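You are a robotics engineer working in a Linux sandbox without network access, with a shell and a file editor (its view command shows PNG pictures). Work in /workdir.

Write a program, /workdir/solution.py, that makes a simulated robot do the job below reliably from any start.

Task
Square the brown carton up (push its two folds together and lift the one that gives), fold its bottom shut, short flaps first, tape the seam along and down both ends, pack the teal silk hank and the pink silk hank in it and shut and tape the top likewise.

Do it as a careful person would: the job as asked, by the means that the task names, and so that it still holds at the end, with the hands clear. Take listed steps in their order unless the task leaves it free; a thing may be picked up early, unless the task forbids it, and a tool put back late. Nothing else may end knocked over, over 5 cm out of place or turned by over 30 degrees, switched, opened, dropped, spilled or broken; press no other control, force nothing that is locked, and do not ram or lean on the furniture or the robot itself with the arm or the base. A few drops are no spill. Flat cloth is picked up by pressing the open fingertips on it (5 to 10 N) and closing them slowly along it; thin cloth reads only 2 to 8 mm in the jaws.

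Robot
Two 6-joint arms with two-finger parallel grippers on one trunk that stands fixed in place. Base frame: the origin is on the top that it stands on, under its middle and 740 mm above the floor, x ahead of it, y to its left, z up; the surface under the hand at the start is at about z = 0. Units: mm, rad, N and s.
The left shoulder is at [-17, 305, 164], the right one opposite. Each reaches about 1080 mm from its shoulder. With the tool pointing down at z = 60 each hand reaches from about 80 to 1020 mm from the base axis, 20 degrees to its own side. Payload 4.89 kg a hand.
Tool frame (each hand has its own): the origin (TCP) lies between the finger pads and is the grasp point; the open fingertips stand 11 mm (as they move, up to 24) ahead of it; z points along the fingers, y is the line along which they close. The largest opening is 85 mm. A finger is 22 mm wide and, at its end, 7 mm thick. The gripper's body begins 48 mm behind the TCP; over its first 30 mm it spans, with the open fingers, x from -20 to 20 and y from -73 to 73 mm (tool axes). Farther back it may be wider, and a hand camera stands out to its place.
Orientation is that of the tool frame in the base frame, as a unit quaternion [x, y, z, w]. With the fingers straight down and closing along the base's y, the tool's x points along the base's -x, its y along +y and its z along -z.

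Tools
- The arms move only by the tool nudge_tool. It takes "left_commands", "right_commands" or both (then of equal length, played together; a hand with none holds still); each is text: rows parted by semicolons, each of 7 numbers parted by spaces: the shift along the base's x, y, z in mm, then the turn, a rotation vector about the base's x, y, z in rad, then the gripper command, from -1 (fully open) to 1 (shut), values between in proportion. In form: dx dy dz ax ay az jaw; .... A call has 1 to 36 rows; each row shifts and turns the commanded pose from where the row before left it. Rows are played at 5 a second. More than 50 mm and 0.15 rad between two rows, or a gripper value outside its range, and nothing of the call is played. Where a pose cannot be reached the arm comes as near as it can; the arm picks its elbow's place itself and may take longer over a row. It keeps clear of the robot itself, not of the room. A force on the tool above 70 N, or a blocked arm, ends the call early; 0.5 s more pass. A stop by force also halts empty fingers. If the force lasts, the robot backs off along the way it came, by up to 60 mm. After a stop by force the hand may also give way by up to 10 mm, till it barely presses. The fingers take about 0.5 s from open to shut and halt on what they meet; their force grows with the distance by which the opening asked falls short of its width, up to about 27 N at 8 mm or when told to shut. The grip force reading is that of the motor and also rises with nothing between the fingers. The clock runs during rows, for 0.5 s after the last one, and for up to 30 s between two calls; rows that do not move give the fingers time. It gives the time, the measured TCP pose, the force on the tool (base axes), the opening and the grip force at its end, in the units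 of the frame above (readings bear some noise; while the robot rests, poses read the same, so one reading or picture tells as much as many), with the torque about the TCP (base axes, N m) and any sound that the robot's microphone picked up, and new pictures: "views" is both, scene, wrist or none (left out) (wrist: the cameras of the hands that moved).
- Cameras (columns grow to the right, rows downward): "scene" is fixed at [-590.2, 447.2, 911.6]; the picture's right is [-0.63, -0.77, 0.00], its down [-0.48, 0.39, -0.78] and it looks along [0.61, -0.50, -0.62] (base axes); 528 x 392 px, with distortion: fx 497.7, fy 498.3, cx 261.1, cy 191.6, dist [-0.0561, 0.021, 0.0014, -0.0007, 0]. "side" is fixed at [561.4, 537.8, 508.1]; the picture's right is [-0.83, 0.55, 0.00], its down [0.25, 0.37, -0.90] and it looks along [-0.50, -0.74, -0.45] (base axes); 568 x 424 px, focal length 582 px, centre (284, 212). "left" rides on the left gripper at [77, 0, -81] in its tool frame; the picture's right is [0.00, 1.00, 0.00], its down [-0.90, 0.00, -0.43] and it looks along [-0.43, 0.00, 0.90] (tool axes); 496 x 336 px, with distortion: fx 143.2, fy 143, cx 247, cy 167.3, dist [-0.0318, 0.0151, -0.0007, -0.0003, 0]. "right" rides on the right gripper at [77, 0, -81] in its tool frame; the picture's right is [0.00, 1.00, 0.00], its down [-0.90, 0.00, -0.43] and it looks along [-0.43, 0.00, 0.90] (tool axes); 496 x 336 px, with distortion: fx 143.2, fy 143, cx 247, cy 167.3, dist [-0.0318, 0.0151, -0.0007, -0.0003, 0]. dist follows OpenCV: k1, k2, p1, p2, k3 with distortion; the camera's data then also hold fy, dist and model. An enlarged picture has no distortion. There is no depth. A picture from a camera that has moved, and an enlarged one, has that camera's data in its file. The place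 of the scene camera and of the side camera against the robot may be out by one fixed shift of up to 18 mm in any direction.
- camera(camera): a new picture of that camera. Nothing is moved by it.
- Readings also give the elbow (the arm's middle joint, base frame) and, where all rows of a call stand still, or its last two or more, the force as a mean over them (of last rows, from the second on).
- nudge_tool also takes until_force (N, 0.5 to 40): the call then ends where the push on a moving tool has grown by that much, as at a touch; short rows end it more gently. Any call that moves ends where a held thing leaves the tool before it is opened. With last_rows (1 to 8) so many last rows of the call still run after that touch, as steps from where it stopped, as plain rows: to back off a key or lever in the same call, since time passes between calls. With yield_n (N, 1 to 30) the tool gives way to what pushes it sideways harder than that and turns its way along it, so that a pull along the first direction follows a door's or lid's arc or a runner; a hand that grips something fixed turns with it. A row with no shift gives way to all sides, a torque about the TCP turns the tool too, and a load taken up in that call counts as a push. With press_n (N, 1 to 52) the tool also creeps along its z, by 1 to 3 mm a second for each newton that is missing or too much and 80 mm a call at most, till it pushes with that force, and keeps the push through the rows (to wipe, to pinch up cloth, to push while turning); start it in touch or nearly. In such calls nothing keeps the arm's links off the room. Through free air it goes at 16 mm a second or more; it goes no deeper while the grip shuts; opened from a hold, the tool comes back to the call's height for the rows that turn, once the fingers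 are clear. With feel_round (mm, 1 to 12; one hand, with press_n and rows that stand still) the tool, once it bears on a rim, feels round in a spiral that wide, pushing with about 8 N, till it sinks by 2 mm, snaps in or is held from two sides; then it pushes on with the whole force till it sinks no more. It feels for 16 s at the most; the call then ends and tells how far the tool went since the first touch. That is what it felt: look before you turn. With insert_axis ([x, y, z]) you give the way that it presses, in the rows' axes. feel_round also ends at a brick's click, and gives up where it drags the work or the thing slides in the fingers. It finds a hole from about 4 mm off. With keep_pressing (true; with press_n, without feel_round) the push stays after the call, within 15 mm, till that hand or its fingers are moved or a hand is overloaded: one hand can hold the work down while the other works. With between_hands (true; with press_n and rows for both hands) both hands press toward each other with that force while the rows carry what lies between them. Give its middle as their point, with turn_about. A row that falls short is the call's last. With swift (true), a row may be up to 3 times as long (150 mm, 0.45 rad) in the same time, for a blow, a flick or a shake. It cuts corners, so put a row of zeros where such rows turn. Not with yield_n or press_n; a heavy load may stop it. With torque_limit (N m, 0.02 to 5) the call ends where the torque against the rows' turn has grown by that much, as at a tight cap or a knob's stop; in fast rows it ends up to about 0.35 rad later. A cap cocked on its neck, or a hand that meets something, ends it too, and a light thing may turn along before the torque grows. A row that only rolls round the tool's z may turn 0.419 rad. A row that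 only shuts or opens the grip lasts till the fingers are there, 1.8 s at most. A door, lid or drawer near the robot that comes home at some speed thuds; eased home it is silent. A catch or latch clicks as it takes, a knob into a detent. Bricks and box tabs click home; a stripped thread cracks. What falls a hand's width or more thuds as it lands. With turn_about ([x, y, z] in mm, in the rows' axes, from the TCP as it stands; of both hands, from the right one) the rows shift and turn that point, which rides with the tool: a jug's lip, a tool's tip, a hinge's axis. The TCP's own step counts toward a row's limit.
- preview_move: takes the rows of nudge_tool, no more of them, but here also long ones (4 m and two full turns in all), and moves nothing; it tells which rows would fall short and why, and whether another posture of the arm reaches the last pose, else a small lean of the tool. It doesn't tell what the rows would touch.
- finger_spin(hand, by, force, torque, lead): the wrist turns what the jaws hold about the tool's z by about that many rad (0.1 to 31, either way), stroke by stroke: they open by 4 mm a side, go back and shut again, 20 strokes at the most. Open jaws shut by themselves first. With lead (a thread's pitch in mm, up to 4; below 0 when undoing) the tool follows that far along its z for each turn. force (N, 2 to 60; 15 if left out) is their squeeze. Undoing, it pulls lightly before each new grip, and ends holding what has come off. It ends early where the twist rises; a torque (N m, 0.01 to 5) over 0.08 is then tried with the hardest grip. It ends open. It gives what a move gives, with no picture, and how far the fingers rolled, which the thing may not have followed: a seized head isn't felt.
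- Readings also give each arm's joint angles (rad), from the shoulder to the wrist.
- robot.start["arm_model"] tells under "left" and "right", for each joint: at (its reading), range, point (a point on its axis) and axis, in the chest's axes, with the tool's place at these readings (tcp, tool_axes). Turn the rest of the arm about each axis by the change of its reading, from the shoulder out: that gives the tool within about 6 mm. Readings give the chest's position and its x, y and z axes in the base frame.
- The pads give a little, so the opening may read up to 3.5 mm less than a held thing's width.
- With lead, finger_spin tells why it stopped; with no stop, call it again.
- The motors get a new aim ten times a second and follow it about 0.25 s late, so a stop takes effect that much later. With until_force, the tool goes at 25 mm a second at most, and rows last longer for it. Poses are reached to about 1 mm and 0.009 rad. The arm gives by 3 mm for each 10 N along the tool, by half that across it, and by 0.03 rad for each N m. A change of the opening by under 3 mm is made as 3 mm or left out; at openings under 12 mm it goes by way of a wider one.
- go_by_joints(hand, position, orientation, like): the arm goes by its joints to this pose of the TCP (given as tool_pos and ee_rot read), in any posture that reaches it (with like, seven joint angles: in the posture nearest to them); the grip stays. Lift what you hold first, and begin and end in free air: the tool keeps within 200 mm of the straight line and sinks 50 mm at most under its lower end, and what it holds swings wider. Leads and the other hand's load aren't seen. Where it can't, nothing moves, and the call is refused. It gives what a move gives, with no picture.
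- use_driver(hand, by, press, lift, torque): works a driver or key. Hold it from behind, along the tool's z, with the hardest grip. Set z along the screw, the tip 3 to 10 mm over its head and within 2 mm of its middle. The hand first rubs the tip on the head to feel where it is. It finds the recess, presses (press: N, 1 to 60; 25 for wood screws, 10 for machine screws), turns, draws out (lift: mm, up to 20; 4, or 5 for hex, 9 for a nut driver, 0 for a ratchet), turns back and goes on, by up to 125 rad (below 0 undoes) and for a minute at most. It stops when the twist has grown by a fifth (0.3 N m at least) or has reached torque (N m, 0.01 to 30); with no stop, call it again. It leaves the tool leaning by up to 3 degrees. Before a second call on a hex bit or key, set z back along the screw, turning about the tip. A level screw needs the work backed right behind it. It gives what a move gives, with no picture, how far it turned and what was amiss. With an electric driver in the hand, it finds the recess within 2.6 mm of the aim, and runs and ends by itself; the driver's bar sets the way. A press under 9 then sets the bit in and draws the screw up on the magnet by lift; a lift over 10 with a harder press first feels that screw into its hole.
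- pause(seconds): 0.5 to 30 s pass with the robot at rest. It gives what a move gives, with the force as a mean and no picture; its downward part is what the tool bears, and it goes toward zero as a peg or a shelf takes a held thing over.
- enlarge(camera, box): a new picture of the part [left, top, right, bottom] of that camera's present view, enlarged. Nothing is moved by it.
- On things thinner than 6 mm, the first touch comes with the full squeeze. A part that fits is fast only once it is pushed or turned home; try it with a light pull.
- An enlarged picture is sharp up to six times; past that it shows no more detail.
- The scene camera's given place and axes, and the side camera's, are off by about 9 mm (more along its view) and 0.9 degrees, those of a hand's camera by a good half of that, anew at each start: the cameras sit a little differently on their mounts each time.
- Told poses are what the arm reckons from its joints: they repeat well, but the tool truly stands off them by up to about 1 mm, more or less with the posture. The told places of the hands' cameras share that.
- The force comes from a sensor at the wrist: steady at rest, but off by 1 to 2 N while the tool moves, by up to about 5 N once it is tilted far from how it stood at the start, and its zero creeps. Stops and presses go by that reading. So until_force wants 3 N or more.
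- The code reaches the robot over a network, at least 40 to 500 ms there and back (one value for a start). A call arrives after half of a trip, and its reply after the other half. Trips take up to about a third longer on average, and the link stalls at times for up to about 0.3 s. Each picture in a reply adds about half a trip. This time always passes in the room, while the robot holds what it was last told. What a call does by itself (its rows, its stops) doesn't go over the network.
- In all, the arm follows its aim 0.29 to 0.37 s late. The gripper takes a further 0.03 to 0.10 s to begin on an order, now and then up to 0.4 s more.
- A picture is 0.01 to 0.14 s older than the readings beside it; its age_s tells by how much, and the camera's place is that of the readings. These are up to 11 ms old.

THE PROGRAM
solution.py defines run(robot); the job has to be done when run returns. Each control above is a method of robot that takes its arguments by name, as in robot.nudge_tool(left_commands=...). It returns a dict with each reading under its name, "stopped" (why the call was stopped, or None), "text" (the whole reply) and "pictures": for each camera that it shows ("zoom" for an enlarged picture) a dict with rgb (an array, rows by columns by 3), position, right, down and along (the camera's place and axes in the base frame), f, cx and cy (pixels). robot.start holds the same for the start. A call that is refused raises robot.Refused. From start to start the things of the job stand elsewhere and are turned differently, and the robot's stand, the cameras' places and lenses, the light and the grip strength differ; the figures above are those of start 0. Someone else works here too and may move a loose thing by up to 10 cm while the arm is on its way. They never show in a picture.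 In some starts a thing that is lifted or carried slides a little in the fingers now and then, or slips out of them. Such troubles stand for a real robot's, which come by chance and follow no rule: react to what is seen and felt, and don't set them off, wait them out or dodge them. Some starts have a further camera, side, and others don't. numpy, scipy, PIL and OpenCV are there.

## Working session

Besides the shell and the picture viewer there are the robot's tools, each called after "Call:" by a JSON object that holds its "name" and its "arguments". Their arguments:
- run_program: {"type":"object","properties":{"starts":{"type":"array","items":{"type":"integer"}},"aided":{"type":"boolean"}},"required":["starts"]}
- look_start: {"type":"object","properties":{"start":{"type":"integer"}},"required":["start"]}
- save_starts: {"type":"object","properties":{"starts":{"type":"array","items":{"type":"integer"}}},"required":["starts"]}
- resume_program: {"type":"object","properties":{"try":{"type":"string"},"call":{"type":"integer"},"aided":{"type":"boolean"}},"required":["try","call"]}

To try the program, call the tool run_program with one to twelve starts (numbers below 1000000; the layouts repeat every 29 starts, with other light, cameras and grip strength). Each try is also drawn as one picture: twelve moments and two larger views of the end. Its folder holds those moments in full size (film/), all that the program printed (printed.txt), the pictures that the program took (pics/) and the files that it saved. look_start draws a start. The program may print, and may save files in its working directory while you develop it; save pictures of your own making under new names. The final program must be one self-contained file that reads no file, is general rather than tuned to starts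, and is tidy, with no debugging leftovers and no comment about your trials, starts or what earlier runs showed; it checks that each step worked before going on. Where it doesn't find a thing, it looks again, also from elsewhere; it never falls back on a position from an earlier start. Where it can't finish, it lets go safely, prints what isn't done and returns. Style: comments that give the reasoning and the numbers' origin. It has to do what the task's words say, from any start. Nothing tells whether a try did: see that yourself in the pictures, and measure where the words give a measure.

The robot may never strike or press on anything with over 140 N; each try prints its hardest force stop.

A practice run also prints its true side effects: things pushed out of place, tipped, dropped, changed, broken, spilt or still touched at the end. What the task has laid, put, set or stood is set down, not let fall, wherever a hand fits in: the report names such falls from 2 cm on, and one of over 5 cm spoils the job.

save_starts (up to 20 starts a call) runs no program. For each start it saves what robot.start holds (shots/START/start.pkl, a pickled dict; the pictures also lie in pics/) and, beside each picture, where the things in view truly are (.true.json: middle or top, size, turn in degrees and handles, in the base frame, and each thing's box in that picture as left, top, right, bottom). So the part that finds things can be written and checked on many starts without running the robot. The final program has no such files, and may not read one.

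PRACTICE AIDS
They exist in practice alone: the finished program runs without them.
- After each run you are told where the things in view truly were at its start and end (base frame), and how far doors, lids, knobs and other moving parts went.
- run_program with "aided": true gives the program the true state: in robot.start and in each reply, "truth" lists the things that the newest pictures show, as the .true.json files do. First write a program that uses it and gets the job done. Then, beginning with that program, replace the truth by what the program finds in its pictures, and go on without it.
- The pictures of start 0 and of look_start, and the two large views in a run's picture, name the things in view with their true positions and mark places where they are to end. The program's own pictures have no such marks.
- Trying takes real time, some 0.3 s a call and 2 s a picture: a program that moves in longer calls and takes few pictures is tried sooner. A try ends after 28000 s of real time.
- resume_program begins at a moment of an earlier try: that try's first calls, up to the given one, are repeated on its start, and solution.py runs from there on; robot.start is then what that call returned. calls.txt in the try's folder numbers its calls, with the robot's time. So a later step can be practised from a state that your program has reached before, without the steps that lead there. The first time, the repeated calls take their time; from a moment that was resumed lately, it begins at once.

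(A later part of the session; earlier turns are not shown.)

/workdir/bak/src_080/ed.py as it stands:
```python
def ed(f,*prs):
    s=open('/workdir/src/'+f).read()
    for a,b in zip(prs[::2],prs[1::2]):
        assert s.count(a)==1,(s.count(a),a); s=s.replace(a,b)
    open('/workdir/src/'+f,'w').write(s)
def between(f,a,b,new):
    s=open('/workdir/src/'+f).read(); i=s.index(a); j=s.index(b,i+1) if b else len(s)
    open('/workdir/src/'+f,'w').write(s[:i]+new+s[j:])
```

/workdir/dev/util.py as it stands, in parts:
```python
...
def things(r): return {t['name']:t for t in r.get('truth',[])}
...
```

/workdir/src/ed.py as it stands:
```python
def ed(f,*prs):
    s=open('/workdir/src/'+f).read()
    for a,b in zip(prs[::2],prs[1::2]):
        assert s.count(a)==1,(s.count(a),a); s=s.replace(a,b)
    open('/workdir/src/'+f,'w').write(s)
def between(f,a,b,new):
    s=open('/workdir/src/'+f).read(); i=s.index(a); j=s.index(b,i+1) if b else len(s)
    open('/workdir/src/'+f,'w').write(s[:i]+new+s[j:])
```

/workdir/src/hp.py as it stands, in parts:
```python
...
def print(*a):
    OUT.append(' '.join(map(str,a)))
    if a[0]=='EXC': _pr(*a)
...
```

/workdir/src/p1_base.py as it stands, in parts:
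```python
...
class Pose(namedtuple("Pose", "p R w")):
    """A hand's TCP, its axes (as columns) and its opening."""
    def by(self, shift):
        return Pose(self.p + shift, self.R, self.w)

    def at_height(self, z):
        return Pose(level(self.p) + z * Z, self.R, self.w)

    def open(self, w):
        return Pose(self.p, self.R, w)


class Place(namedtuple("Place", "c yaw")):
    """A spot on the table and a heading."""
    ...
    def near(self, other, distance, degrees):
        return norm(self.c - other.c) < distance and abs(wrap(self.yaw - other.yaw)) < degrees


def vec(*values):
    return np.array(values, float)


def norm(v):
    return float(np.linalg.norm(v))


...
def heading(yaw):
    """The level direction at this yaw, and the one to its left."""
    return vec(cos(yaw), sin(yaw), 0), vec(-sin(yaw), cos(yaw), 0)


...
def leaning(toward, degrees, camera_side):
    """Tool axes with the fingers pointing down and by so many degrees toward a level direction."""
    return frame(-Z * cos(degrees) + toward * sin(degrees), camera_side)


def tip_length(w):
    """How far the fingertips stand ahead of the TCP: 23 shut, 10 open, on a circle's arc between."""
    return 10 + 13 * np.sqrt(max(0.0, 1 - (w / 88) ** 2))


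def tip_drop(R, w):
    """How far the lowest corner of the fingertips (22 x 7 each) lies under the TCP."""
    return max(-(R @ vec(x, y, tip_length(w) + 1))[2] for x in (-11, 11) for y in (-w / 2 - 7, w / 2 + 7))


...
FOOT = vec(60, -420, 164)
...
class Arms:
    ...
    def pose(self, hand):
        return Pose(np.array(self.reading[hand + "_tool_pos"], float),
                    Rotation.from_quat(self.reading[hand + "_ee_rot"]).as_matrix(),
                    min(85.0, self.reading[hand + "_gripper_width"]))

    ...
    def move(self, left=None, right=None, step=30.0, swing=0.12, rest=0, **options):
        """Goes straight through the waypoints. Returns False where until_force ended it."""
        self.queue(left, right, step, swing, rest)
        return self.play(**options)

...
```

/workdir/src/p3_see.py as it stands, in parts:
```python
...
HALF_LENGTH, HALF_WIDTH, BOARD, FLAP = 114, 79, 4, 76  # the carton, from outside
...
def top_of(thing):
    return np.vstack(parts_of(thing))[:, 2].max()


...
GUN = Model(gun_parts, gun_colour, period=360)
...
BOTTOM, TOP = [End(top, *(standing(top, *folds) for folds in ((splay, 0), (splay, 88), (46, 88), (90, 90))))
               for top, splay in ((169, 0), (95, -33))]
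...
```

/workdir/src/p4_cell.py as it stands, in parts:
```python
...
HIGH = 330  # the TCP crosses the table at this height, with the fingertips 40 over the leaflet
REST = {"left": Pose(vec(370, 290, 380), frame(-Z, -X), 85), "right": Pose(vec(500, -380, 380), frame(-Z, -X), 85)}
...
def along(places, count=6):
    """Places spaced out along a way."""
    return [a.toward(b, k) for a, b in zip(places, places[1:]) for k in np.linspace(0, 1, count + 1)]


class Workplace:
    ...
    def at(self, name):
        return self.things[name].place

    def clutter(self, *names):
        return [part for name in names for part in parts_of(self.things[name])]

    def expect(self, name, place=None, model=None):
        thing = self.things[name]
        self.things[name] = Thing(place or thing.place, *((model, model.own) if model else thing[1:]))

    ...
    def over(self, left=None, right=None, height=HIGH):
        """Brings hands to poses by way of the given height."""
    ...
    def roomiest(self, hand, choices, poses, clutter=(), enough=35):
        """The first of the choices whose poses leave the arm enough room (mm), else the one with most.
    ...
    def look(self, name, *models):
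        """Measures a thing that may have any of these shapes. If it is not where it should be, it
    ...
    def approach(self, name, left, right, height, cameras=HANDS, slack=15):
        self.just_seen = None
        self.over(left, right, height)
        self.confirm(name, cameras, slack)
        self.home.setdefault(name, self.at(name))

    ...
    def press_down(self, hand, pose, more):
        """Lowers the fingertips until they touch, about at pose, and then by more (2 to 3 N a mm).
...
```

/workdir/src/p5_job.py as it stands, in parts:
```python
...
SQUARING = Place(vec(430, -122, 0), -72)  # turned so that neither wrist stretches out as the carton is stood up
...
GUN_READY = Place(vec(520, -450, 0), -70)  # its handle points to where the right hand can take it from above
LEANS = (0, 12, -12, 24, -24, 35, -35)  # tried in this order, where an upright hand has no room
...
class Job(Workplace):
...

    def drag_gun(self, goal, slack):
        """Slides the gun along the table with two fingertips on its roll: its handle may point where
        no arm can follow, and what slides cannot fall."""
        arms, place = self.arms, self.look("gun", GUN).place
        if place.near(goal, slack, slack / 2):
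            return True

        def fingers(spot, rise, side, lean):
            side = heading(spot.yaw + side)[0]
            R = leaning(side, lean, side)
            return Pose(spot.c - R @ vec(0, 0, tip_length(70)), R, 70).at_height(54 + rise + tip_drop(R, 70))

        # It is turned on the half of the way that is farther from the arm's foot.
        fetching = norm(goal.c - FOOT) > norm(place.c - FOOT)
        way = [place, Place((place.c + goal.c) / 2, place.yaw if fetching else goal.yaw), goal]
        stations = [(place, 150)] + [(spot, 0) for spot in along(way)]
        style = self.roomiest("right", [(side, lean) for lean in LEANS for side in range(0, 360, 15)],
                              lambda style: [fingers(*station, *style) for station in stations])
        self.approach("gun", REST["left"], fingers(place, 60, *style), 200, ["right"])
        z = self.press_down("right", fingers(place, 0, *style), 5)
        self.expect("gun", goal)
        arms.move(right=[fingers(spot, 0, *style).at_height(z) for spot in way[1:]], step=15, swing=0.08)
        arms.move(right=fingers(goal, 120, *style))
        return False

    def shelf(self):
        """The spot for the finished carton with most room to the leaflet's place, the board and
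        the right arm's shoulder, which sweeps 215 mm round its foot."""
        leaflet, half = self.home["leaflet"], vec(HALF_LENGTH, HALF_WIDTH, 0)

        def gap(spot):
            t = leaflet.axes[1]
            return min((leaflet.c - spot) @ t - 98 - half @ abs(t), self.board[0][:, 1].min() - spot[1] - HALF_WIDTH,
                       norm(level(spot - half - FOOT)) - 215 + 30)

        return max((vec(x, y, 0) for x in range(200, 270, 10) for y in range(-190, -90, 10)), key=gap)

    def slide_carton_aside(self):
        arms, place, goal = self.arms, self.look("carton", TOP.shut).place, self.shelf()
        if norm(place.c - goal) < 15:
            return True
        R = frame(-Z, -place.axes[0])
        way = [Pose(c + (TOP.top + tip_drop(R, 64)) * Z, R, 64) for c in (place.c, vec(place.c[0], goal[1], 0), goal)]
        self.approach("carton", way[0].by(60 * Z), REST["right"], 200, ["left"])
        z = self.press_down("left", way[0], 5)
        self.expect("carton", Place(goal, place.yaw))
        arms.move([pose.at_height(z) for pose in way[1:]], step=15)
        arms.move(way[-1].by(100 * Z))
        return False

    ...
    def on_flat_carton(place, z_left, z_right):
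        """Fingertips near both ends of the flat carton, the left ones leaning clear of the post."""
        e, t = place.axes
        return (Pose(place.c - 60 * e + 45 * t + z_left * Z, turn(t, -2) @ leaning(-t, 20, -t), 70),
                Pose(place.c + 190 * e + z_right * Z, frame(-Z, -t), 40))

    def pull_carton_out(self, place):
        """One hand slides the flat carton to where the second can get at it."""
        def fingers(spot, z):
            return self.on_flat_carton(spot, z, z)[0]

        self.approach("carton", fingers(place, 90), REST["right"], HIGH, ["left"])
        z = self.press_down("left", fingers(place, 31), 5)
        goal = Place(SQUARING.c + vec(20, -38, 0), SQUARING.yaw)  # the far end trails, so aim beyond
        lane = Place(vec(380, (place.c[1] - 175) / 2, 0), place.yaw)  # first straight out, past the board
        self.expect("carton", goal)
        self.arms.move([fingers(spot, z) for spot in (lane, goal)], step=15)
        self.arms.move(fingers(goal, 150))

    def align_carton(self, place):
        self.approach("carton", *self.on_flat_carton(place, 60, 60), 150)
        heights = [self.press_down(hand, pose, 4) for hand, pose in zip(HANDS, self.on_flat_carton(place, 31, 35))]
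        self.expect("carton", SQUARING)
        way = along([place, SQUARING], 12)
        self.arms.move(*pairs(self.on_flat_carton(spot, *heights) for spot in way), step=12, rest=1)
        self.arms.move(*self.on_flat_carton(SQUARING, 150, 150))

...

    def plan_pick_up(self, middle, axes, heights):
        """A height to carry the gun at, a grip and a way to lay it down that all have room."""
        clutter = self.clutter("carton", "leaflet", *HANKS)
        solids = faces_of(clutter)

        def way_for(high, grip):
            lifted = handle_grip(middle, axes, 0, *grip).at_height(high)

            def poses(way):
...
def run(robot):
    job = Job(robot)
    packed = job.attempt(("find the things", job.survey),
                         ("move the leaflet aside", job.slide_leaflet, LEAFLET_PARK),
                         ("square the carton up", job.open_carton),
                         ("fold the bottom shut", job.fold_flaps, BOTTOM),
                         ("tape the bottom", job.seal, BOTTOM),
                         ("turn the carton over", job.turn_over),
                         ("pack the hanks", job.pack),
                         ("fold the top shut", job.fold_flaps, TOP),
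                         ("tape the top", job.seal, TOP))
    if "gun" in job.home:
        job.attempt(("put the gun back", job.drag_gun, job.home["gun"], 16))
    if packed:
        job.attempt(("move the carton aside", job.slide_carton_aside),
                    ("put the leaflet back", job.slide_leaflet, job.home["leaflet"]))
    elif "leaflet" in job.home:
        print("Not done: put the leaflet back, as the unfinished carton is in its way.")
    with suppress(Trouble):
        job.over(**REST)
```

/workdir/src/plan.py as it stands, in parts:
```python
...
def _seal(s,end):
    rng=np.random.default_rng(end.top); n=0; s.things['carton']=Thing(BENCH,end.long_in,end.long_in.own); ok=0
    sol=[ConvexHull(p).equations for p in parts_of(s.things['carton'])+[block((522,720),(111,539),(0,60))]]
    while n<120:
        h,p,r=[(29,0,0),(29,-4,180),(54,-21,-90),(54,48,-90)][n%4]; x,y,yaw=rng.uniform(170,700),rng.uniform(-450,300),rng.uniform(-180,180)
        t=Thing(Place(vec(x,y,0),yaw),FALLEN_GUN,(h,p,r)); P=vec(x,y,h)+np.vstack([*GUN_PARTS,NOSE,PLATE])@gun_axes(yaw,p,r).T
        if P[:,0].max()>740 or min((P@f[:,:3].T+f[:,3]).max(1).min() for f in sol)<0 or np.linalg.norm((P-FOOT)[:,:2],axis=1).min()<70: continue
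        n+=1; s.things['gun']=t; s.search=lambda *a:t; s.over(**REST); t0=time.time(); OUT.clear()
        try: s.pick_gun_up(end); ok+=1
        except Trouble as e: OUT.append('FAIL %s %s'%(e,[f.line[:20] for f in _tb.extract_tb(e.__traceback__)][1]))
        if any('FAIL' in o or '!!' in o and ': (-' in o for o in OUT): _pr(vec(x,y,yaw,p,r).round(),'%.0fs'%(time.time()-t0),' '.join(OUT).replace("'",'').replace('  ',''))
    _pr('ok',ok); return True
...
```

View /tmp/m.png

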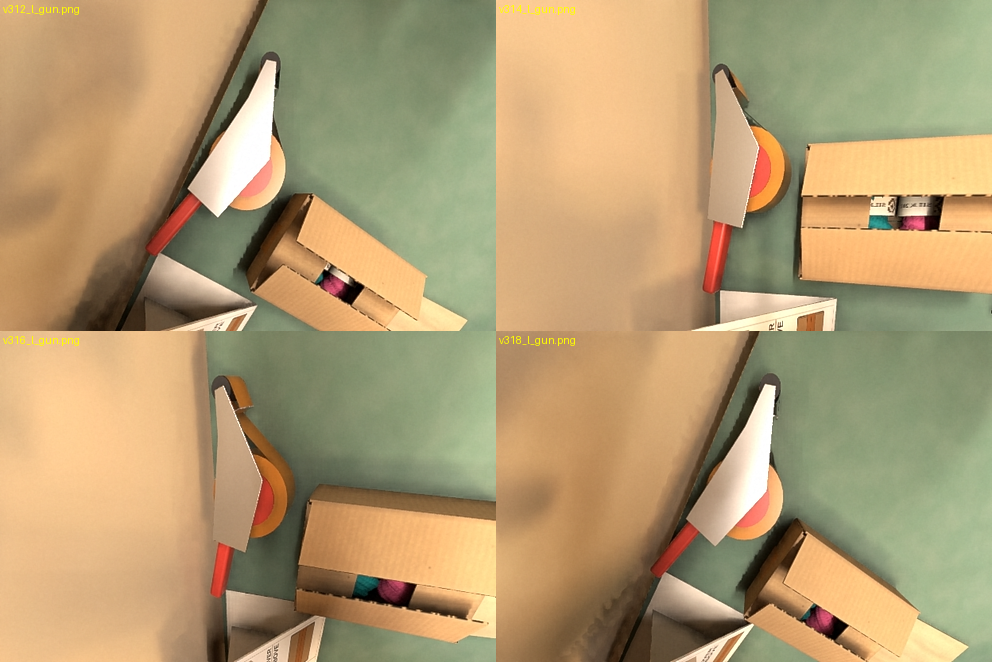

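```bash
cd /workdir/src; cat dr dry.py; sed -i 's/while n<120/while n<200/' plan.py; cp plan.py e.py; ./mk; time ./dr 0 2>&1 | cut -c1-170 | grep -v '^ *$'; : > e.py
```

```text
#!/bin/bash
cd /workdir/src; timeout -s INT 90 python3 dry.py "$@" 2>&1| grep -v '^ *$' | cut -c1-220; echo dry done
import pickle,sys,runpy,numpy as np,glob,json,os
from scipy.spatial.transform import Rotation as Rot
s=sys.argv[1]
os.makedirs('/tmp/dry',exist_ok=True); os.chdir('/tmp/dry')
G=runpy.run_path(os.environ.get('SOL','/workdir/solution.py'))
class Fake:
    Refused=ValueError
    def __init__(z):
        z.start=pickle.load(open(f'/workdir/shots/{s}/start.pkl','rb'))
        z.start['truth']=list({t['name']:t for f in glob.glob(f'/workdir/shots/{s}/pics/*.true.json') for t in json.load(open(f))['things']}.values())
        z.pics=z.start['pictures']; z.tr=z.start['truth']; z.s=dict(z.start)
        if len(sys.argv)>2:
            d=glob.glob(f'/workdir/runs/{sys.argv[2]}*')[0]; r,T=pickle.load(open(d+'/last.pkl','rb')); z.s.update(r); z.tr=z.s['truth']=list(T.values()); z.start=z.s
        z.s['text']='t:'; z.s['stopped']=None
    def nudge_tool(z,**k):
        z.s=dict(z.s)
        for h in('left','right'):
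            n=0
            rows=list(filter(None,k.get(h+'_commands','').split(';')))
            for r in rows[:(len(rows)+1)//2] if k.get('until_force',99)<10 else rows:
                m=3 if k.get('swift') else 1
                r=np.array(r.split(),float); assert np.linalg.norm(r[:3])<=50*m and np.linalg.norm(r[3:6])<=.15*m; n+=1
                z.s[h+'_tool_pos']=np.array(z.s[h+'_tool_pos'])+r[:3]; z.s[h+'_ee_rot']=(Rot.from_rotvec(r[3:6])*Rot.from_quat(z.s[h+'_ee_rot'])).as_quat(); z.s[h+'_gripper_width']=max(22,42.5*(1-r[6]))
            if n:
                N=n; q=G['inverse'](h,G['Pose'](z.s[h+'_tool_pos'],Rot.from_quat(z.s[h+'_ee_rot']).as_matrix(),0)); z.s[h+'_joint angles']=np.insert(q,2,0)
        z.s['t']+=N*.2+.8; z.s['stopped']='as was asked' if k.get('until_force',99)<10 else None
        return z.s
    def pause(z,**k): return z.s
    def camera(z,camera,**k): p=z.pics[camera]; return {'pictures':{camera:p,'zoom':p},'truth':z.tr}
    enlarge=camera
G['run'](Fake())
[224. 233. -67.  -4. 180.] 0s FAIL the right hand has no room to work high, grip, way = se
[248. 279. -23.  -4. 180.] 0s FAIL the right hand has no room to work high, grip, way = se
[ 216. -378.  -19.    0.    0.] 0s FAIL the right hand has no room to work high, grip, way = se
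[219. 165. -84. -21. -90.] 0s FAIL the right hand has no room to work high, grip, way = se
[ 672. -424.   94.   -4.  180.] 0s FAIL the right hand has no room to work high, grip, way = se
[255. 283. -26.   0.   0.] 0s FAIL the right hand has no room to work high, grip, way = se
[182. 286. -92.  -4. 180.] 0s FAIL the right hand has no room to work high, grip, way = se
[ 196. -159.   33.   48.  -90.] 1s  style 391.2327157555611 (0, 30, 18, 48, -1) (-50, 0, 0) !! [_seal, pick_gun_up, over] {rightpost: (-7, array([ 124., -170.,388.]))} !!
[202. 278.  25.   0.   0.] 0s FAIL the right hand has no room to work high, grip, way = se
[218. 181. -55.   0.   0.] 0s FAIL the right hand has no room to work high, grip, way = se
[305. 149.  86.   0.   0.] 0s FAIL the right hand has no room to work high, grip, way = se
Traceback (most recent call last):
  File "/workdir/src/dry.py", line 31, in <module>
    G['run'](Fake())
    ~~~~~~~~^^^^^^^^
  File "/workdir/solution.py", line 1980, in run
    try: main(SPY); say('END %d %.0fs'%(SPY.calls,SPY.read['t']),flaps())
         ~~~~^^^^^
  File "/workdir/solution.py", line 1974, in main
    def main(robot): _run(robot)
                     ~~~~^^^^^^^
  File "/workdir/solution.py", line 1884, in run
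    packed = job.attempt(("find the things", job.survey),
  File "/workdir/solution.py", line 1875, in attempt
    self.complete(*step)
    ~~~~~~~~~~~~~^^^^^^^
  File "/workdir/solution.py", line 2057, in _c
    say('%d:%s#%d'%(n,step.__name__,SPY.calls)); _complete(s,wrapped,*a)
                                                 ~~~~~~~~~^^^^^^^^^^^^^^
  File "/workdir/solution.py", line 1862, in complete
    if step(*arguments):
       ~~~~^^^^^^^^^^^^
  File "/workdir/solution.py", line 2055, in wrapped
    try: return step(*a)
                ~~~~^^^^
  File "/workdir/solution.py", line 2068, in _seal
    try: s.pick_gun_up(end); ok+=1
         ~~~~~~~~~~~~~^^^^^
  File "/workdir/solution.py", line 1799, in pick_gun_up
    high, grip, way = self.plan_pick_up(middle, axes, (250,) if in_the_open else top_of(carton) + vec(170, 90))
                      ~~~~~~~~~~~~~~~~~^^^^^^^^^^^^^^^^^^^^^^^^^^^^^^^^^^^^^^^^^^^^^^^^^^^^^^^^^^^^^^^^^^^^^^^^
  File "/workdir/solution.py", line 1844, in plan_pick_up
    choice = self.roomiest("right", product(heights, grips), taking, clutter + gun, 20)
  File "/workdir/solution.py", line 1043, in roomiest
    for pose in poses(choice):
                ~~~~~^^^^^^^^
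  File "/workdir/solution.py", line 1840, in taking
    yield way_for(*choice) and pose.at_height(high)
          ~~~~~~~^^^^^^^^^
  File "/workdir/solution.py", line 1833, in way_for
    return self.roomiest("right", ways, poses, clutter, 20)
           ~~~~~~~~~~~~~^^^^^^^^^^^^^^^^^^^^^^^^^^^^^^^^^^^
  File "/workdir/solution.py", line 1043, in roomiest
    for pose in poses(choice):
                ~~~~~^^^^^^^^
  File "/workdir/solution.py", line 1827, in poses
    pose = self.arms.by_joints("right", lifted, laying(grip, high, *way)[2], k)
  File "/workdir/solution.py", line 315, in by_joints
    qa, qb = inverse(hand, a), inverse(hand, b)
             ~~~~~~~^^^^^^^^^
  File "/workdir/solution.py", line 177, in inverse
    q = vec(q1, q2, q3, (q2 + q3 - pitch + 1.33) % (2 * np.pi) - 1.33,
  File "/workdir/solution.py", line 62, in vec
    return np.array(values, float)
           ~~~~~~~~^^^^^^^^^^^^^^^
KeyboardInterrupt
dry done
real	1m30.283s
user	1m28.407s
sys	0m0.563s
```

```bash
cd /workdir/src; python3 - <<'EOF'
exec(open('ed.py').read())
between('p5_job.py','    def drag_gun(self','    def shelf(self','''    def drag_gun(self, goal, slack):
        """Slides the gun along the table: its handle may point where no arm can follow, and what slides cannot fall."""
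        place = self.look("gun", GUN).place
        if place.near(goal, slack, slack / 2):
            return True
        # It is turned on the half of the way that is farther from the arm's foot.
        fetching = norm(goal.c - FOOT) > norm(place.c - FOOT)
        way = self.on_roll([place, Place((place.c + goal.c) / 2, place.yaw if fetching else goal.yaw), goal], 70)
        self.approach("gun", REST["left"], way[0].by(60 * Z), 200, ["right"])
        self.slide("gun", "right", way, goal)
        return False

    def on_roll(self, places, w, clutter=()):
        """The right hand with its fingertips on the gun's roll at these places."""
        top = top_of(self.things["gun"], 0)

        def fingers(spot, rise, side, lean):
            side = heading(spot.yaw + side)[0]
            R = leaning(side, lean, side)
            return Pose(spot.c - R @ vec(0, 0, tip_length(w)), R, w).at_height(top + rise + tip_drop(R, w))

        stations = [(places[0], 150)] + [(spot, 0) for spot in along(places)]
        style = self.roomiest("right", [(side, lean) for lean in LEANS for side in range(0, 360, 15)],
                              lambda style: [fingers(*station, *style) for station in stations], clutter)
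        return [fingers(spot, 0, *style) for spot in places]

''')
ed('p5_job.py','''top = top_of(self.things["gun"], 0)''','''top = self.clutter("gun")[0][:, 2].max()''')
ed('p5_job.py','''        arms, place, goal = self.arms, self.look("carton", TOP.shut).place, self.shelf()''','''        place, goal = self.look("carton", TOP.shut).place, self.shelf()''',
'''        z = self.press_down("left", way[0], 5)
        self.expect("carton", Place(goal, place.yaw))
        arms.move([pose.at_height(z) for pose in way[1:]], step=15)
        arms.move(way[-1].by(100 * Z))
''','''        self.slide("carton", "left", way, Place(goal, place.yaw))
''')
between('p5_job.py','''        def fingers(spot, z):
            return self.on_flat''','    def align_carton','''        goal = Place(SQUARING.c + vec(20, -38, 0), SQUARING.yaw)  # the far end trails, so aim beyond
        lane = Place(vec(380, (place.c[1] - 175) / 2, 0), place.yaw)  # first straight out, past the board
        way = [self.on_flat_carton(spot, 31, 31)[0] for spot in (place, lane, goal)]
        self.approach("carton", way[0].by(60 * Z), REST["right"], HIGH, ["left"])
        self.slide("carton", "left", way, goal)

''')
ed('p5_job.py','''        high, grip, way = self.plan_pick_up(middle, axes, (250,) if in_the_open else top_of(carton) + vec(170, 90))
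''','''        try:
            high, grip, way = self.plan_pick_up(middle, axes, (250,) if in_the_open else top_of(carton) + vec(170, 90))
        except Trouble:
            return self.pull_gun_out(place)
''',
'''    def plan_pick_up(self''','''    def pull_gun_out(self, place):
        """Slides a fallen gun whose handle is hemmed in past the carton and into the open."""
        lane = vec(place.c[0], min(place.c[1], self.at("carton").c[1] - HALF_WIDTH - 120), 0)
        places = [Place(c, place.yaw) for c in (place.c, lane, GUN_READY.c + vec(-40, 70, 0))]
        way = self.on_roll(places, 30, self.clutter("carton", "leaflet"))  # narrow enough for the roll's rim, too
        self.over(right=way[0].by(60 * Z))
        self.slide("gun", "right", way, places[-1])
        return False

    def plan_pick_up(self''',
'''    if "gun" in job.home:
''','''    if "gun" in job.fallen:
        print("Not done: put the gun back.")
    elif "gun" in job.home:
''')
open('p4_cell.py','a').write('''
    def slide(self, name, hand, way, goal):
        """Presses the fingertips on a thing with 15 to 20 N and takes it along the way to its goal."""
        z = self.press_down(hand, way[0], 5)
        self.expect(name, goal)
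        self.arms.move(**{hand: [pose.at_height(z) for pose in way[1:]]}, step=15, swing=0.08)
        self.arms.move(**{hand: way[-1].by(120 * Z)})
''')
EOF
./mk 082_start1004 299; cd ../runs; for s in 1008 1013 1014 1016 1015 1017; do echo $s; grep -E 'look#.*(ON_END|UPRIGHT|BOTTOM.shut)' 082_start$s/log.txt | cut -c1-100; done; grep tip_over 082_start1008/log.txt
```

```text
1008
  look#175  BOTTOM.shut [460, 8, 1, 90, 77, 80, 80, 90] err[-0.7, -0.3, -0.6] s0.97/0.80 d0.2 
  look#191  ON_END [459, 6, 0] err[-0.8, 1.9, 0.3] s0.99/0.62 d0.4 
  look#204  UPRIGHT [459, 6, 0, 91, 2, -2, 0, 0] err[-0.7, 2.4, -0.5] s0.99/0.96 d0.4 
1013
  look#175  BOTTOM.shut [462, -2, 2, 91, 78, 82, 81, 90] err[-1.5, -0.2, 0.3] s0.96/0.66 d0.2 lw=88
  look#191  ON_END [462, 7, -1] err[0.8, 1.8, -0.4] s0.80/0.64 d0.3 lw=88
  look#203  UPRIGHT [463, 8, -1, 92, 3, -1, -1, 3] err[2.5, 2.7, 0.3] s0.96/0.95 d0.4 lw=88
1014
  look#173  BOTTOM.shut [462, 0, 3, 90, 78, 79, 82, 90] err[0.7, 1.4, -0.2] s0.98/0.85 d0.2 
  look#189  ON_END [462, 7, 0] err[2.4, 2.6, -0.2] s0.84/0.62 d0.3 
  look#202  UPRIGHT [463, 7, 0, 91, 0, 1, -1, 2] err[3.2, 0.8, -0.1] s0.97/0.94 d0.3 
1016
  look#174  BOTTOM.shut [458, 4, 2, 91, 80, 79, 90, 90] err[-2.4, -0.1, -0.3] s0.97/0.84 d0.2 
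  look#190  ON_END [460, 6, 0] err[-0.1, 0.4, 0.3] s0.84/0.71 d0.3 
  look#202  UPRIGHT [462, 6, -1, 91, 1, 1, -1, 3] err[0.5, 0.1, 0.3] s0.96/0.94 d0.4 
1015
  look#174  BOTTOM.shut [458, 16, 2, 90, 78, 79, 81, 90] err[-1.2, 0.5, 0.0] s0.97/0.80 d0.3 
  look#191  ON_END [460, 5, -1] err[-0.3, 0.7, 0.2] s0.87/0.69 d0.4 
  look#203  UPRIGHT [462, 8, 0, 91, 4, -2, -1, 2] err[0.8, 3.3, 0.5] s0.97/0.96 d0.4 
1017
  look#174  BOTTOM.shut [459, 14, 2, 89, 75, 77, 80, 90] err[-0.4, 0.3, 0.1] s0.98/0.73 d0.3 
  look#190  ON_END [459, 6, -1] err[-0.7, 1.6, 0.4] s0.99/0.64 d0.4 
  look#203  UPRIGHT [460, 7, -2, 91, 3, -2, 0, -1] err[-0.9, 2.8, -0.7] s0.99/0.96 d0.4 
#180 382.1 ttempt:1875/turn_over:1593/tip_over:1612 l[-0.8 -0.6 -0.3] w70 r[-2.6  0.8 -1.9] w69 
#181 384.0 ttempt:1875/turn_over:1593/tip_over:1612 l[-0.7 -0.5 -0.2] w70 r[-2.8  0.  -1.6] w69 
#184 385.6 ttempt:1875/turn_over:1593/tip_over:1613 l[-0.4 -0.4  0. ] w70 r[-3.8  0.4 -1.3] w69 
#185 387.5 ttempt:1875/turn_over:1593/tip_over:1614 l[-0.9 13.4 -0.8] w70 r[ -3.1 -12.9  -1.5] w70 
#186 392.9 ttempt:1875/turn_over:1593/tip_over:1617 l[-1.1 14.3 -1.7] w70 r[  4.  -13.5   4.8] w70 
#187 394.4 ttempt:1875/turn_over:1593/tip_over:1618 l[-1.2  0.8 -0.8] w70 r[ 3.  -1.3  3.8] w69 
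#188 395.6 ttempt:1875/turn_over:1593/tip_over:1619 l[-1.4  1.1 -1.2] w70 r[ 3.6 -1.   4.5] w69 
#192 404.3 ttempt:1875/turn_over:1595/tip_over:1612 l[-1.  -0.9  0.1] w71 r[-3.4  0.5 -0.6] w70 
#193 406.1 ttempt:1875/turn_over:1595/tip_over:1612 l[-0.7 -0.5  0.7] w71 r[-2.6  0.1 -1.3] w70 
#196 407.6 ttempt:1875/turn_over:1595/tip_over:1613 l[-0.8 -0.5  0.3] w71 r[-3.6  0.2 -1.4] w70 
#197 410.2 ttempt:1875/turn_over:1595/tip_over:1614 l[-1.  12.4  0. ] w71 r[ -3.1 -12.2  -2. ] w70 
#198 415.6 ttempt:1875/turn_over:1595/tip_over:1617 l[-0.3 12.5  5. ] w72 r[  3.8 -14.5   4.7] w70 
#199 416.9 ttempt:1875/turn_over:1595/tip_over:1618 l[-1.1  0.8 -0.9] w70 r[ 3.2 -0.3  4.2] w70 row 4 (left hand): LEFTed p
#200 418.1 ttempt:1875/turn_over:1595/tip_over:1618 l[-1.7  0.7 -1.2] w70 r[ 3.4 -0.7  4.3] w70 
#201 419.2 ttempt:1875/turn_over:1595/tip_over:1619 l[-1.2  0.1 -1.4] w70 r[ 3.8 -0.7  4.4] w70 
```

Call:
{"name": "resume_program", "arguments": {"try": "082_start1004", "call": 299, "aided": true}}

```text
start 1004: the program ran to its end; ended at 1066 s after 188 calls; force stops 0; side effects: none; picture: runs/083_start1004/film.png
truly, at the start (base frame, mm): brown carton middle [150.0, -186.0, 2.0], turned -70.0 degrees; teal silk hank middle [228.0, 84.0, 27.0], turned 3.0 degrees; brown carton inside top [113.0, -200.0, 79.0], turned -70.0 degrees; pink silk hank middle [232.0, -2.0, 27.0], turned 3.0 degrees; carton leaflet middle [475.0, -203.0, 133.0], turned -83.0 degrees; red tape gun middle [178.0, -561.0, 29.0], turned 7.0 degrees; brown carton left top flap middle [213.0, -126.0, 8.0], turned to 0.0 degrees (shut 90.0, open 0.0); order board middle [230.0, 41.0, 3.0], turned -87.0 degrees; brown carton front top flap middle [229.0, -158.0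, 2.0], turned to 0.0 degrees (shut 90.0, open 0.0); brown carton right top flap middle [288.0, -333.0, 4.0], turned to -0.0 degrees (shut 90.0, open 0.0); brown carton right wall middle [213.0, -360.0, 4.0], turned to 2.0 degrees (shut 90.0, open 0.0); brown carton back top flap middle [280.0, -298.0, 11.0], turned to 0.0 degrees (shut 90.0, open 0.0); brown carton back wall middle [201.0, -327.0, 11.0], turned to 178.0 degrees (shut 90.0, open 0.0); brown carton right bottom flap middle [138.0, -388.0, 4.0], turned to -0.0 degrees (shut 90.0, open 0.0); brown carton left wall middle [138.0, -153.0, 8.0], turned to 2.0 degrees (shut 90.0, open 0.0); brown carton back bottom flap middle [122.0, -356.0, 11.0], turned to 0.0 degrees (shut 90.0, open 0.0)
truly, at the end (base frame, mm): brown carton middle [222.0, -226.0, 47.0], turned 178.0 degrees; teal silk hank middle [251.0, -149.0, 27.0], turned 89.0 degrees; brown carton inside top [225.0, -150.0, 8.0], turned 178.0 degrees; pink silk hank middle [194.0, -147.0, 28.0], turned 89.0 degrees; carton leaflet middle [480.0, -210.0, 133.0], turned -83.0 degrees; blue towel middle [291.0, 369.0, 21.0], its own corners [[232.0, 279.0, 9.0], [267.0, 335.0, 1.0], [324.0, 449.0, 1.0], [224.0, 341.0, 1.0]], 18% lying open; brown carton left top flap middle [297.0, -152.0, 89.0], turned to 90.0 degrees (shut 90.0, open 0.0); brown carton left wall middle [335.0, -153.0, 47.0], turned to 88.9 degrees (shut 90.0, open 0.0); brown carton front top flap middle [224.0, -188.0, 93.0], turned to 90.3 degrees (shut 90.0, open 0.0)
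truly, parts that move: brown carton left top flap turns from 90 (shut) to 0 (open) degrees: 0 at the start, 0 to 160.5 on the way, 90 at the end; brown carton front top flap turns from 90 (shut) to 0 (open) degrees: 0 at the start, -70.1 to 90.3 on the way, 90.3 at the end; brown carton right top flap turns from 90 (shut) to 0 (open) degrees: -0 at the start, -0 to 159.6 on the way, 90 at the end; brown carton right wall turns from 90 (shut) to 0 (open) degrees: 2 at the start, 2 to 135 on the way, 88.9 at the end; brown carton back top flap turns from 90 (shut) to 0 (open) degrees: 0 at the start, -68.7 to 90.3 on the way, 90.3 at the end; brown carton back wall turns from 90 (shut) to 0 (open) degrees: 178 at the start, 45 to 178 on the way, 91.1 at the end; brown carton right bottom flap turns from 90 (shut) to 0 (open) degrees: -0 at the start, -0 to 160.9 on the way, 89.7 at the end; brown carton left wall turns from 90 (shut) to 0 (open) degrees: 2 at the start, 2 to 135 on the way, 88.9 at the end
```

```bash
cd /workdir/src; W=200 ./show
```

```text
== runs/083_start1004
8#299
  look#310  FALLEN_GUN [657, -62, -104, 31, -4, -179] err[1.7, -2.4, 0.6, 1.3, -0.8, 1.1] s0.66/0.65 d1.0 
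  look#318  FALLEN_GUN [657, -61, -104, 32, -4, 178] err[1.8, -1.6, 0.6, 2.2, -0.7, -1.7] s0.66/0.64 d0.4 
  look#338  FALLEN_GUN [485, -372, -103, 30, -3, 179] err[1.1, -1.0, 0.2, 0.8, 0.6, -2.2] s0.66/0.66 d0.9 
  look#346  FALLEN_GUN [484, -371, -103, 31, -3, 177] err[0.2, -0.6, 0.2, 2.1, 1.0, -4.2] s0.65/0.64 d0.4 
   style 250 (2, 0, 0, 38, 1) (30, 25, -60)
   style 250 (0, 0, 0, 0, 1) (-70, 0, 0)
  grip#414 [-201.1   32.8    1.7   44.3]
  grip#418 [-201.2   32.1    1.5   44. ] 9#431 10#450 11#468
END 486 1066s 
13:13:52
```

```bash
cd /workdir/runs; for s in 1008 1013 1014 1016 1015 1017; do echo $s; grep -E 'look#.*(TOP.open)' 082_start$s/log.txt | head -2| cut -c1-130; done; grep spread 082_start1008/log.txt;  grep spread 082_start1015/log.txt
```

```text
1008
  look#214  TOP.open [460, 21, 0, 90, -30, -36, 0, 1] err[0.6, 1.7, -0.2] s0.98/0.94 d0.4 btf=-32 Ftf=-35
  look#226  TOP.open [459, 7, 0, 90, -26, -30, 1, 0] err[-0.8, 2.1, 0.2] s0.99/0.94 d0.4 btf=-28 Ftf=-28
1013
  look#213  TOP.open [463, 25, 0, 92, -30, -35, 0, 2] err[1.5, 1.2, 0.5] s0.95/0.87 d0.4 btf=-31 Ftf=-34 lw=88
  look#225  TOP.open [458, 6, 0, 92, -26, -28, 1, 1] err[-0.7, 1.4, -0.0] s0.96/0.82 d0.4 btf=-28 Ftf=-27 lw=88
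1014
  look#212  TOP.open [463, 26, 1, 91, -31, -34, -1, 2] err[3.2, 0.9, 0.5] s0.96/0.90 d0.3 btf=-30 Ftf=-34
  look#224  TOP.open [460, 6, 0, 91, -27, -29, 0, 1] err[2.0, 1.4, 0.1] s0.96/0.94 d0.4 btf=-26 Ftf=-28
1016
  look#212  TOP.open [461, 20, -1, 91, -31, -35, 0, 2] err[-0.4, 0.6, 0.2] s0.96/0.90 d0.4 btf=-32 Ftf=-34
  look#224  TOP.open [460, 6, 0, 91, -27, -27, 0, 2] err[-0.3, 0.9, 0.2] s0.96/0.89 d0.5 btf=-28 Ftf=-27
1015
  look#213  TOP.open [460, 8, 0, 91, -32, -34, 0, 1] err[0.2, 1.3, -0.5] s0.96/0.92 d0.4 btf=-33 Ftf=-33
  look#233  TOP.open [461, 9, -1, 91, -32, -34, 0, 1] err[0.1, 2.2, -0.6] s0.97/0.95 d0.4 btf=-33 Ftf=-33
1017
  look#213  TOP.open [460, 6, -1, 90, -31, -35, -1, 0] err[0.6, 2.8, 0.6] s0.96/0.92 d0.4 btf=-34 Ftf=-33
  look#234  TOP.open [460, 5, -2, 91, -32, -37, 0, 0] err[0.7, 2.0, 0.5] s0.98/0.93 d0.3 btf=-34 Ftf=-33
#205 427.9 75/turn_over:1597/spread_long_flaps:1575 l[-1.  -0.8 -0.4] w30 r[0.3 0.5 0.9] w30 
#206 429.0 75/turn_over:1597/spread_long_flaps:1575 l[-0.3  0.2 -0.3] w30 r[0.4 0.  1.8] w30 
#209 430.9 75/turn_over:1597/spread_long_flaps:1577 l[-0.2  0.2  0. ] w30 r[0.1 0.  1.1] w30 
#210 435.5 75/turn_over:1597/spread_long_flaps:1578 l[-0.8 -3.7  3.1] w30 r[0.4 1.  3.9] w30 
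#211 437.2 75/turn_over:1597/spread_long_flaps:1581 l[-0.2  0.4 -0.9] w30 r[-0.1 -0.5  0.8] w30 
#204 415.0 75/turn_over:1597/spread_long_flaps:1575 l[0.  0.3 0.2] w30 r[ 0.1 -0.8  0.4] w30 
#205 416.1 75/turn_over:1597/spread_long_flaps:1575 l[0.6 0.3 0.5] w30 r[0.8 0.1 0.4] w30 
#208 417.9 75/turn_over:1597/spread_long_flaps:1577 l[0.1 0.  0.6] w30 r[-0.1  0.   0.4] w30 
#209 422.4 75/turn_over:1597/spread_long_flaps:1578 l[-0.4 -4.1  3.8] w30 r[0.3 2.8 3.4] w30 
#210 424.0 75/turn_over:1597/spread_long_flaps:1581 l[-0.3  0.5 -0.2] w30 r[ 0.7 -0.2 -0.1] w30 
```

```bash
cd /workdir/runs; grep -E '^  (look|near)#([4-9][0-9]|1[012][0-9]) ' 082_start1011/log.txt | cut -c1-120;  grep -E '#(2[2-8][0-9]) ' 082_start1011/log.txt | grep -v two_views | grep -v go_and | cut -c1-130 | sed 's/attempt:1875.//' ; echo; grep -E '^  (look|near)#(3[0-4][0-9]) ' 082_start1018/log.txt | cut -c1-120
```

```text
  look#41  FLAT [156, -173, -84] err[0.3, -0.0, 0.8] s1.00/0.86 d0.3 lw=2
  near#44  FLAT [157, -173, -85] err[1.6, -0.7, 0.4] s0.99/0.69 d0.4 lw=2
  look#52  FLAT [446, -161, -74] err[-0.2, 0.7, 0.2] s1.00/0.82 d0.3 lw=2
  near#56  FLAT [446, -161, -75] err[0.5, 1.5, -0.6] s1.00/0.76 d0.3 lw=2
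  look#67  FLAT [435, -135, -72] err[0.1, 0.8, 0.4] s1.00/0.81 d0.3 lw=2
  near#71  FLAT [436, -134, -72] err[1.0, 1.5, -0.5] s1.00/0.76 d0.3 lw=2
  look#82  FLAT [431, -125, -72] err[0.0, 1.4, 0.7] s1.00/0.82 d0.3 lw=2
  near#86  FLAT [432, -122, -74] err[1.1, 4.7, -0.6] s0.87/0.43 d0.6 lw=2
  look#99  TUBE [430, -126, -72, 82] err[-1.5, 0.3, -0.1] s0.90/0.77 d0.3 lw=82
  near#103  TUBE [432, -121, -77, 85] err[0.8, 4.8, -4.7] s0.76/0.58 d0.6 lw=82
  look#114  BOTTOM.open [434, -119, -72, 90, 2, -1, 2, -2] err[0.9, 3.6, 0.1] s0.98/0.97 d0.3 
  near#118  BOTTOM.open [434, -121, -72, 90, 6, 3, 4, -2] err[1.0, 1.7, -0.0] s1.00/0.58 d0.6 
  look#127  BOTTOM.open [459, 7, 1, 89, 2, -1, 7, 6] err[-0.8, 2.5, 0.3] s1.00/0.95 d0.4 lbf=7 rbf=6
  near#221  UPRIGHT [458, 6, -1, 94, 1, 2, 3, 0] err[-2.8, 1.2, -0.3] s0.95/0.78 d0.6 lw=88
#222 540.0 75/turn_over:1597/spread_long_flaps:1577 l[-0.8  0.1  1.8] w30 r[ 0.4 -0.1  0.7] w30 
#223 544.9 75/turn_over:1597/spread_long_flaps:1578 l[-1.  -3.7  4.4] w30 r[1.1 4.2 3.8] w30 
#224 547.0 75/turn_over:1597/spread_long_flaps:1581 l[-0.4  0.5  0.7] w30 r[ 0.2 -0.2  0. ] w30 
#225 550.6 turn_over:1588 l[-0.4  0.8  1.3] w85 r[ 2.   0.9 -0.1] w85 
  look#227  TOP.open [460, 9, -1, 92, -33, -35, 0, 1] err[-0.5, 1.9, 0.3] s0.97/0.90 d0.4 btf=-34 Ftf=-34 lw=88
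#228 556.4 pack:1730 l[-0.5  0.3  1.2] w85 r[-0.3 -0.1  0.2] w85 
#230 560.0 pack:1730 l[-1.1  1.2  1.4] w85 r[-0.1 -0.3  0. ] w85 
  look#231  teal hank [232, 85, -92, 29, 1, 3] err[-1.4, -0.3, -0.6] s0.81/0.59 d0.5 
#232 565.3 pack:1730 l[-0.3  0.1  1.2] w85 r[ 0.  -0.5  0. ] w85 
#234 569.0 pack:1730 l[-1.3  1.1  1.5] w85 r[-0.1 -0.3  0.3] w85 
#235 570.5 pack:1730 l[-1.3  0.8  1.9] w85 r[ 0.2 -0.4  0. ] w85 
  look#236  pink hank [146, 86, -92, 28, 1, 3] err[-1.2, -1.2, -0.5] s0.81/0.60 d0.6 
#237 576.5 pack:1735/lay_hank:1756 l[-0.6  0.2  1.4] w72 r[-0.4 -0.3 -0.4] w85 
#238 578.8 pack:1735/lay_hank:1756 l[-1.   0.5  1.8] w72 r[ 0.  -0.5  0.4] w85 
  near#239  teal hank [231, 84, -91, 30, 2, 3] err[-1.6, -0.7, 0.2] s0.76/0.53 d0.7 
#240 583.8 pack:1735/lay_hank:1758 l[-0.6  0.3  1.4] w72 
#241 585.7 pack:1735/lay_hank:1758 l[-0.9  0.6  1.4] w48 
#242 589.8 pack:1735/lay_hank:1762 l[-0.7  0.5  0.8] w48 
#243 594.2 pack:1735/lay_hank:1763 l[-1.6  0.5  5.9] w48 
#244 595.9 pack:1735/lay_hank:1766 l[-1.6  0.2  1.7] w55 
#245 599.2 pack:1735/lay_hank:1767 l[-0.7  0.3  0.8] w55 
#246 602.3 pack:1726 l[-0.5  0.1  1.2] w85 r[1.9 0.5 0.1] w85 
  look#248  TOP.open [461, 9, -1, 91, -33, -37, 0, 1] err[0.2, 1.8, 0.1] s0.98/0.93 d0.3 btf=-34 Ftf=-34 lw=88
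#249 605.7 pack:1730 l[-1.   0.2  1.2] w85 r[1.  1.1 0.3] w85 
  look#251  teal hank [487, 9, -91, 33, 0, 3] err[-1.0, 0.3, 0.2] s0.80/0.62 d0.6 
#252 610.6 pack:1730 l[-0.5  0.3  1.3] w85 r[ 0.  -0.6 -0.1] w85 
#254 614.0 pack:1730 l[-1.2  0.9  1.3] w85 r[ 0.  -0.5  0.3] w85 
  look#255  pink hank [146, 86, -92, 29, 1, 3] err[-0.5, -0.9, -0.5] s0.83/0.58 d0.5 
#256 618.1 pack:1735/lay_hank:1756 l[-0.5  0.4  1.5] w72 r[-0.4  0.   0.3] w85 
#257 620.4 pack:1735/lay_hank:1756 l[-0.8  0.2  1.4] w72 r[-0.2 -0.3  0.1] w85 
  near#258  pink hank [146, 86, -91, 29, 1, 3] err[-1.0, -1.3, 0.0] s0.82/0.56 d0.6 
#259 625.4 pack:1735/lay_hank:1758 l[-0.8  0.3  1.5] w72 
#260 627.4 pack:1735/lay_hank:1758 l[-0.7  0.4  1.6] w0 
  TROUBLE#260 Dropped('the left hand lost what it held') [('pack', 1735), ('lay_hank', 1759), ('carrying', 1778)]
#261 629.1 back_off:1855 l[-0.7 -0.1  0.5] w0 
#262 630.8 back_off:1855 r[-0.1 -0.4 -0.1] w85 
#263 635.0 pack:1726 l[-0.6  0.3  1.1] w85 r[2.  0.5 0. ] w85 
  look#265  TOP.open [461, 9, -1, 92, -33, -35, 0, 1] err[-0.1, 1.7, 0.0] s0.98/0.94 d0.4 btf=-34 Ftf=-34 lw=88
#266 639.4 pack:1730 l[0.1 0.5 1.2] w85 r[-0.8 -0.3  0.4] w85 
#268 645.0 pack:1730 l[-0.4  0.4  1.1] w85 r[-0.4 -0.3  0.3] w85 
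#270 648.6 pack:1730 l[-0.3  1.   1. ] w85 r[-0.4 -0.1  0.3] w85 
#272 651.6 pack:1730 l[-1.4  0.7  1.1] w85 r[-0.1 -0.4  0.4] w85 
  look#273  pink hank [237, 121, -86, 29, -1, 2] err[-0.9, 0.5, -0.0] s0.82/0.80 d1.6 
#274 658.0 pack:1730 l[-0.8  0.6  1.4] w85 r[ 0.3 -0.4 -0.1] w85 
#276 662.2 pack:1730 l[-0.2  0.7  1.2] w85 r[-0.2 -0.5  0.4] w85 
#278 665.6 pack:1730 l[0.  1.1 0.8] w85 r[-0.2 -0.5 -0.1] w85 
#280 668.8 pack:1730 l[-1.   1.   1.4] w85 r[-0.2 -0.8 -0.1] w85 
  look#281  pink hank [238, 120, -86, 30, -1, 3] err[-0.5, -0.5, 0.2] s0.83/0.73 d0.7 
#282 675.6 pack:1730 l[-0.7  0.1  1. ] w85 r[1.3 0.4 0.4] w85 
  look#284  teal hank [487, 9, -91, 33, 0, 3] err[-1.2, -0.4, 0.2] s0.79/0.66 d0.6 
#285 681.6 pack:1735/lay_hank:1756 l[-0.3  0.3  1.2] w72 r[-0.2 -0.1  0.1] w85 
#286 683.9 pack:1735/lay_hank:1756 l[-0.7  0.7  1.6] w72 r[-0.4  0.1  0.3] w85 
  near#287  pink hank [237, 119, -86, 30, 1, 3] err[-0.8, -1.4, 0.1] s0.84/0.56 d0.7 
#288 688.9 pack:1735/lay_hank:1758 l[-0.8  0.7  1.5] w72 
#289 690.8 pack:1735/lay_hank:1758 l[0.1 1.7 4.3] w48 

  near#301  TOP.short_in [468, -2, -1, 88, -34, -32, 85, 85] err[2.3, 2.6, 0.3] s0.87/0.71 d0.6 btf=-34 Ftf=-32 ltf=86 r
  look#308  TOP.long_in [464, 0, -1, 91, 44, 46, 77, 87] err[-1.5, 0.1, -0.6] s0.96/0.79 d0.3 btf=46 Ftf=46 ltf=87 rtf=8
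  look#312  GUN [522, -492, -70] err[0.7, 0.6, 0.1] s0.96/0.90 d0.3 
  near#315  GUN [521, -490, -69] err[-0.7, 2.0, 1.1] s0.95/0.67 d0.8 
  look#324  GUN [519, -452, -70] err[-0.5, 1.5, 0.3] s0.95/0.87 d0.3 
  look#327  TOP.long_in [465, 0, 0, 89, 44, 46, 76, 87] err[-0.5, 0.3, 0.1] s0.95/0.79 d0.3 btf=46 Ftf=46 ltf=87 rtf=87
  near#330  GUN [518, -453, -70] err[-1.5, 0.3, -0.3] s0.96/0.80 d0.7 
  look#348  TOP.shut [464, 1, 0, 91, 76, 77, 78, 89] err[-2.4, -0.1, -0.5] s0.98/0.70 d0.3 
```

```bash
cd /workdir/src; ./mk; cat drall; ./drall 2>&1 | tail -30
```

```text
#!/bin/bash
cd /workdir/src; seq 0 28 | OMP_NUM_THREADS=1 xargs -P2 -I{} sh -c "./dr {} | grep -vE '^[0-9]+:|taped|^END|dry done|square.*rightself.: .[4-9]' | sed \"s/^ */{} /; s/'//g; s/array//g; s/wrapped, //\" | head -4" | head -30
24 !! [two_views, go_and_see, over] {rightpost: (6, ([ 222., -545.,  371.]))}
```

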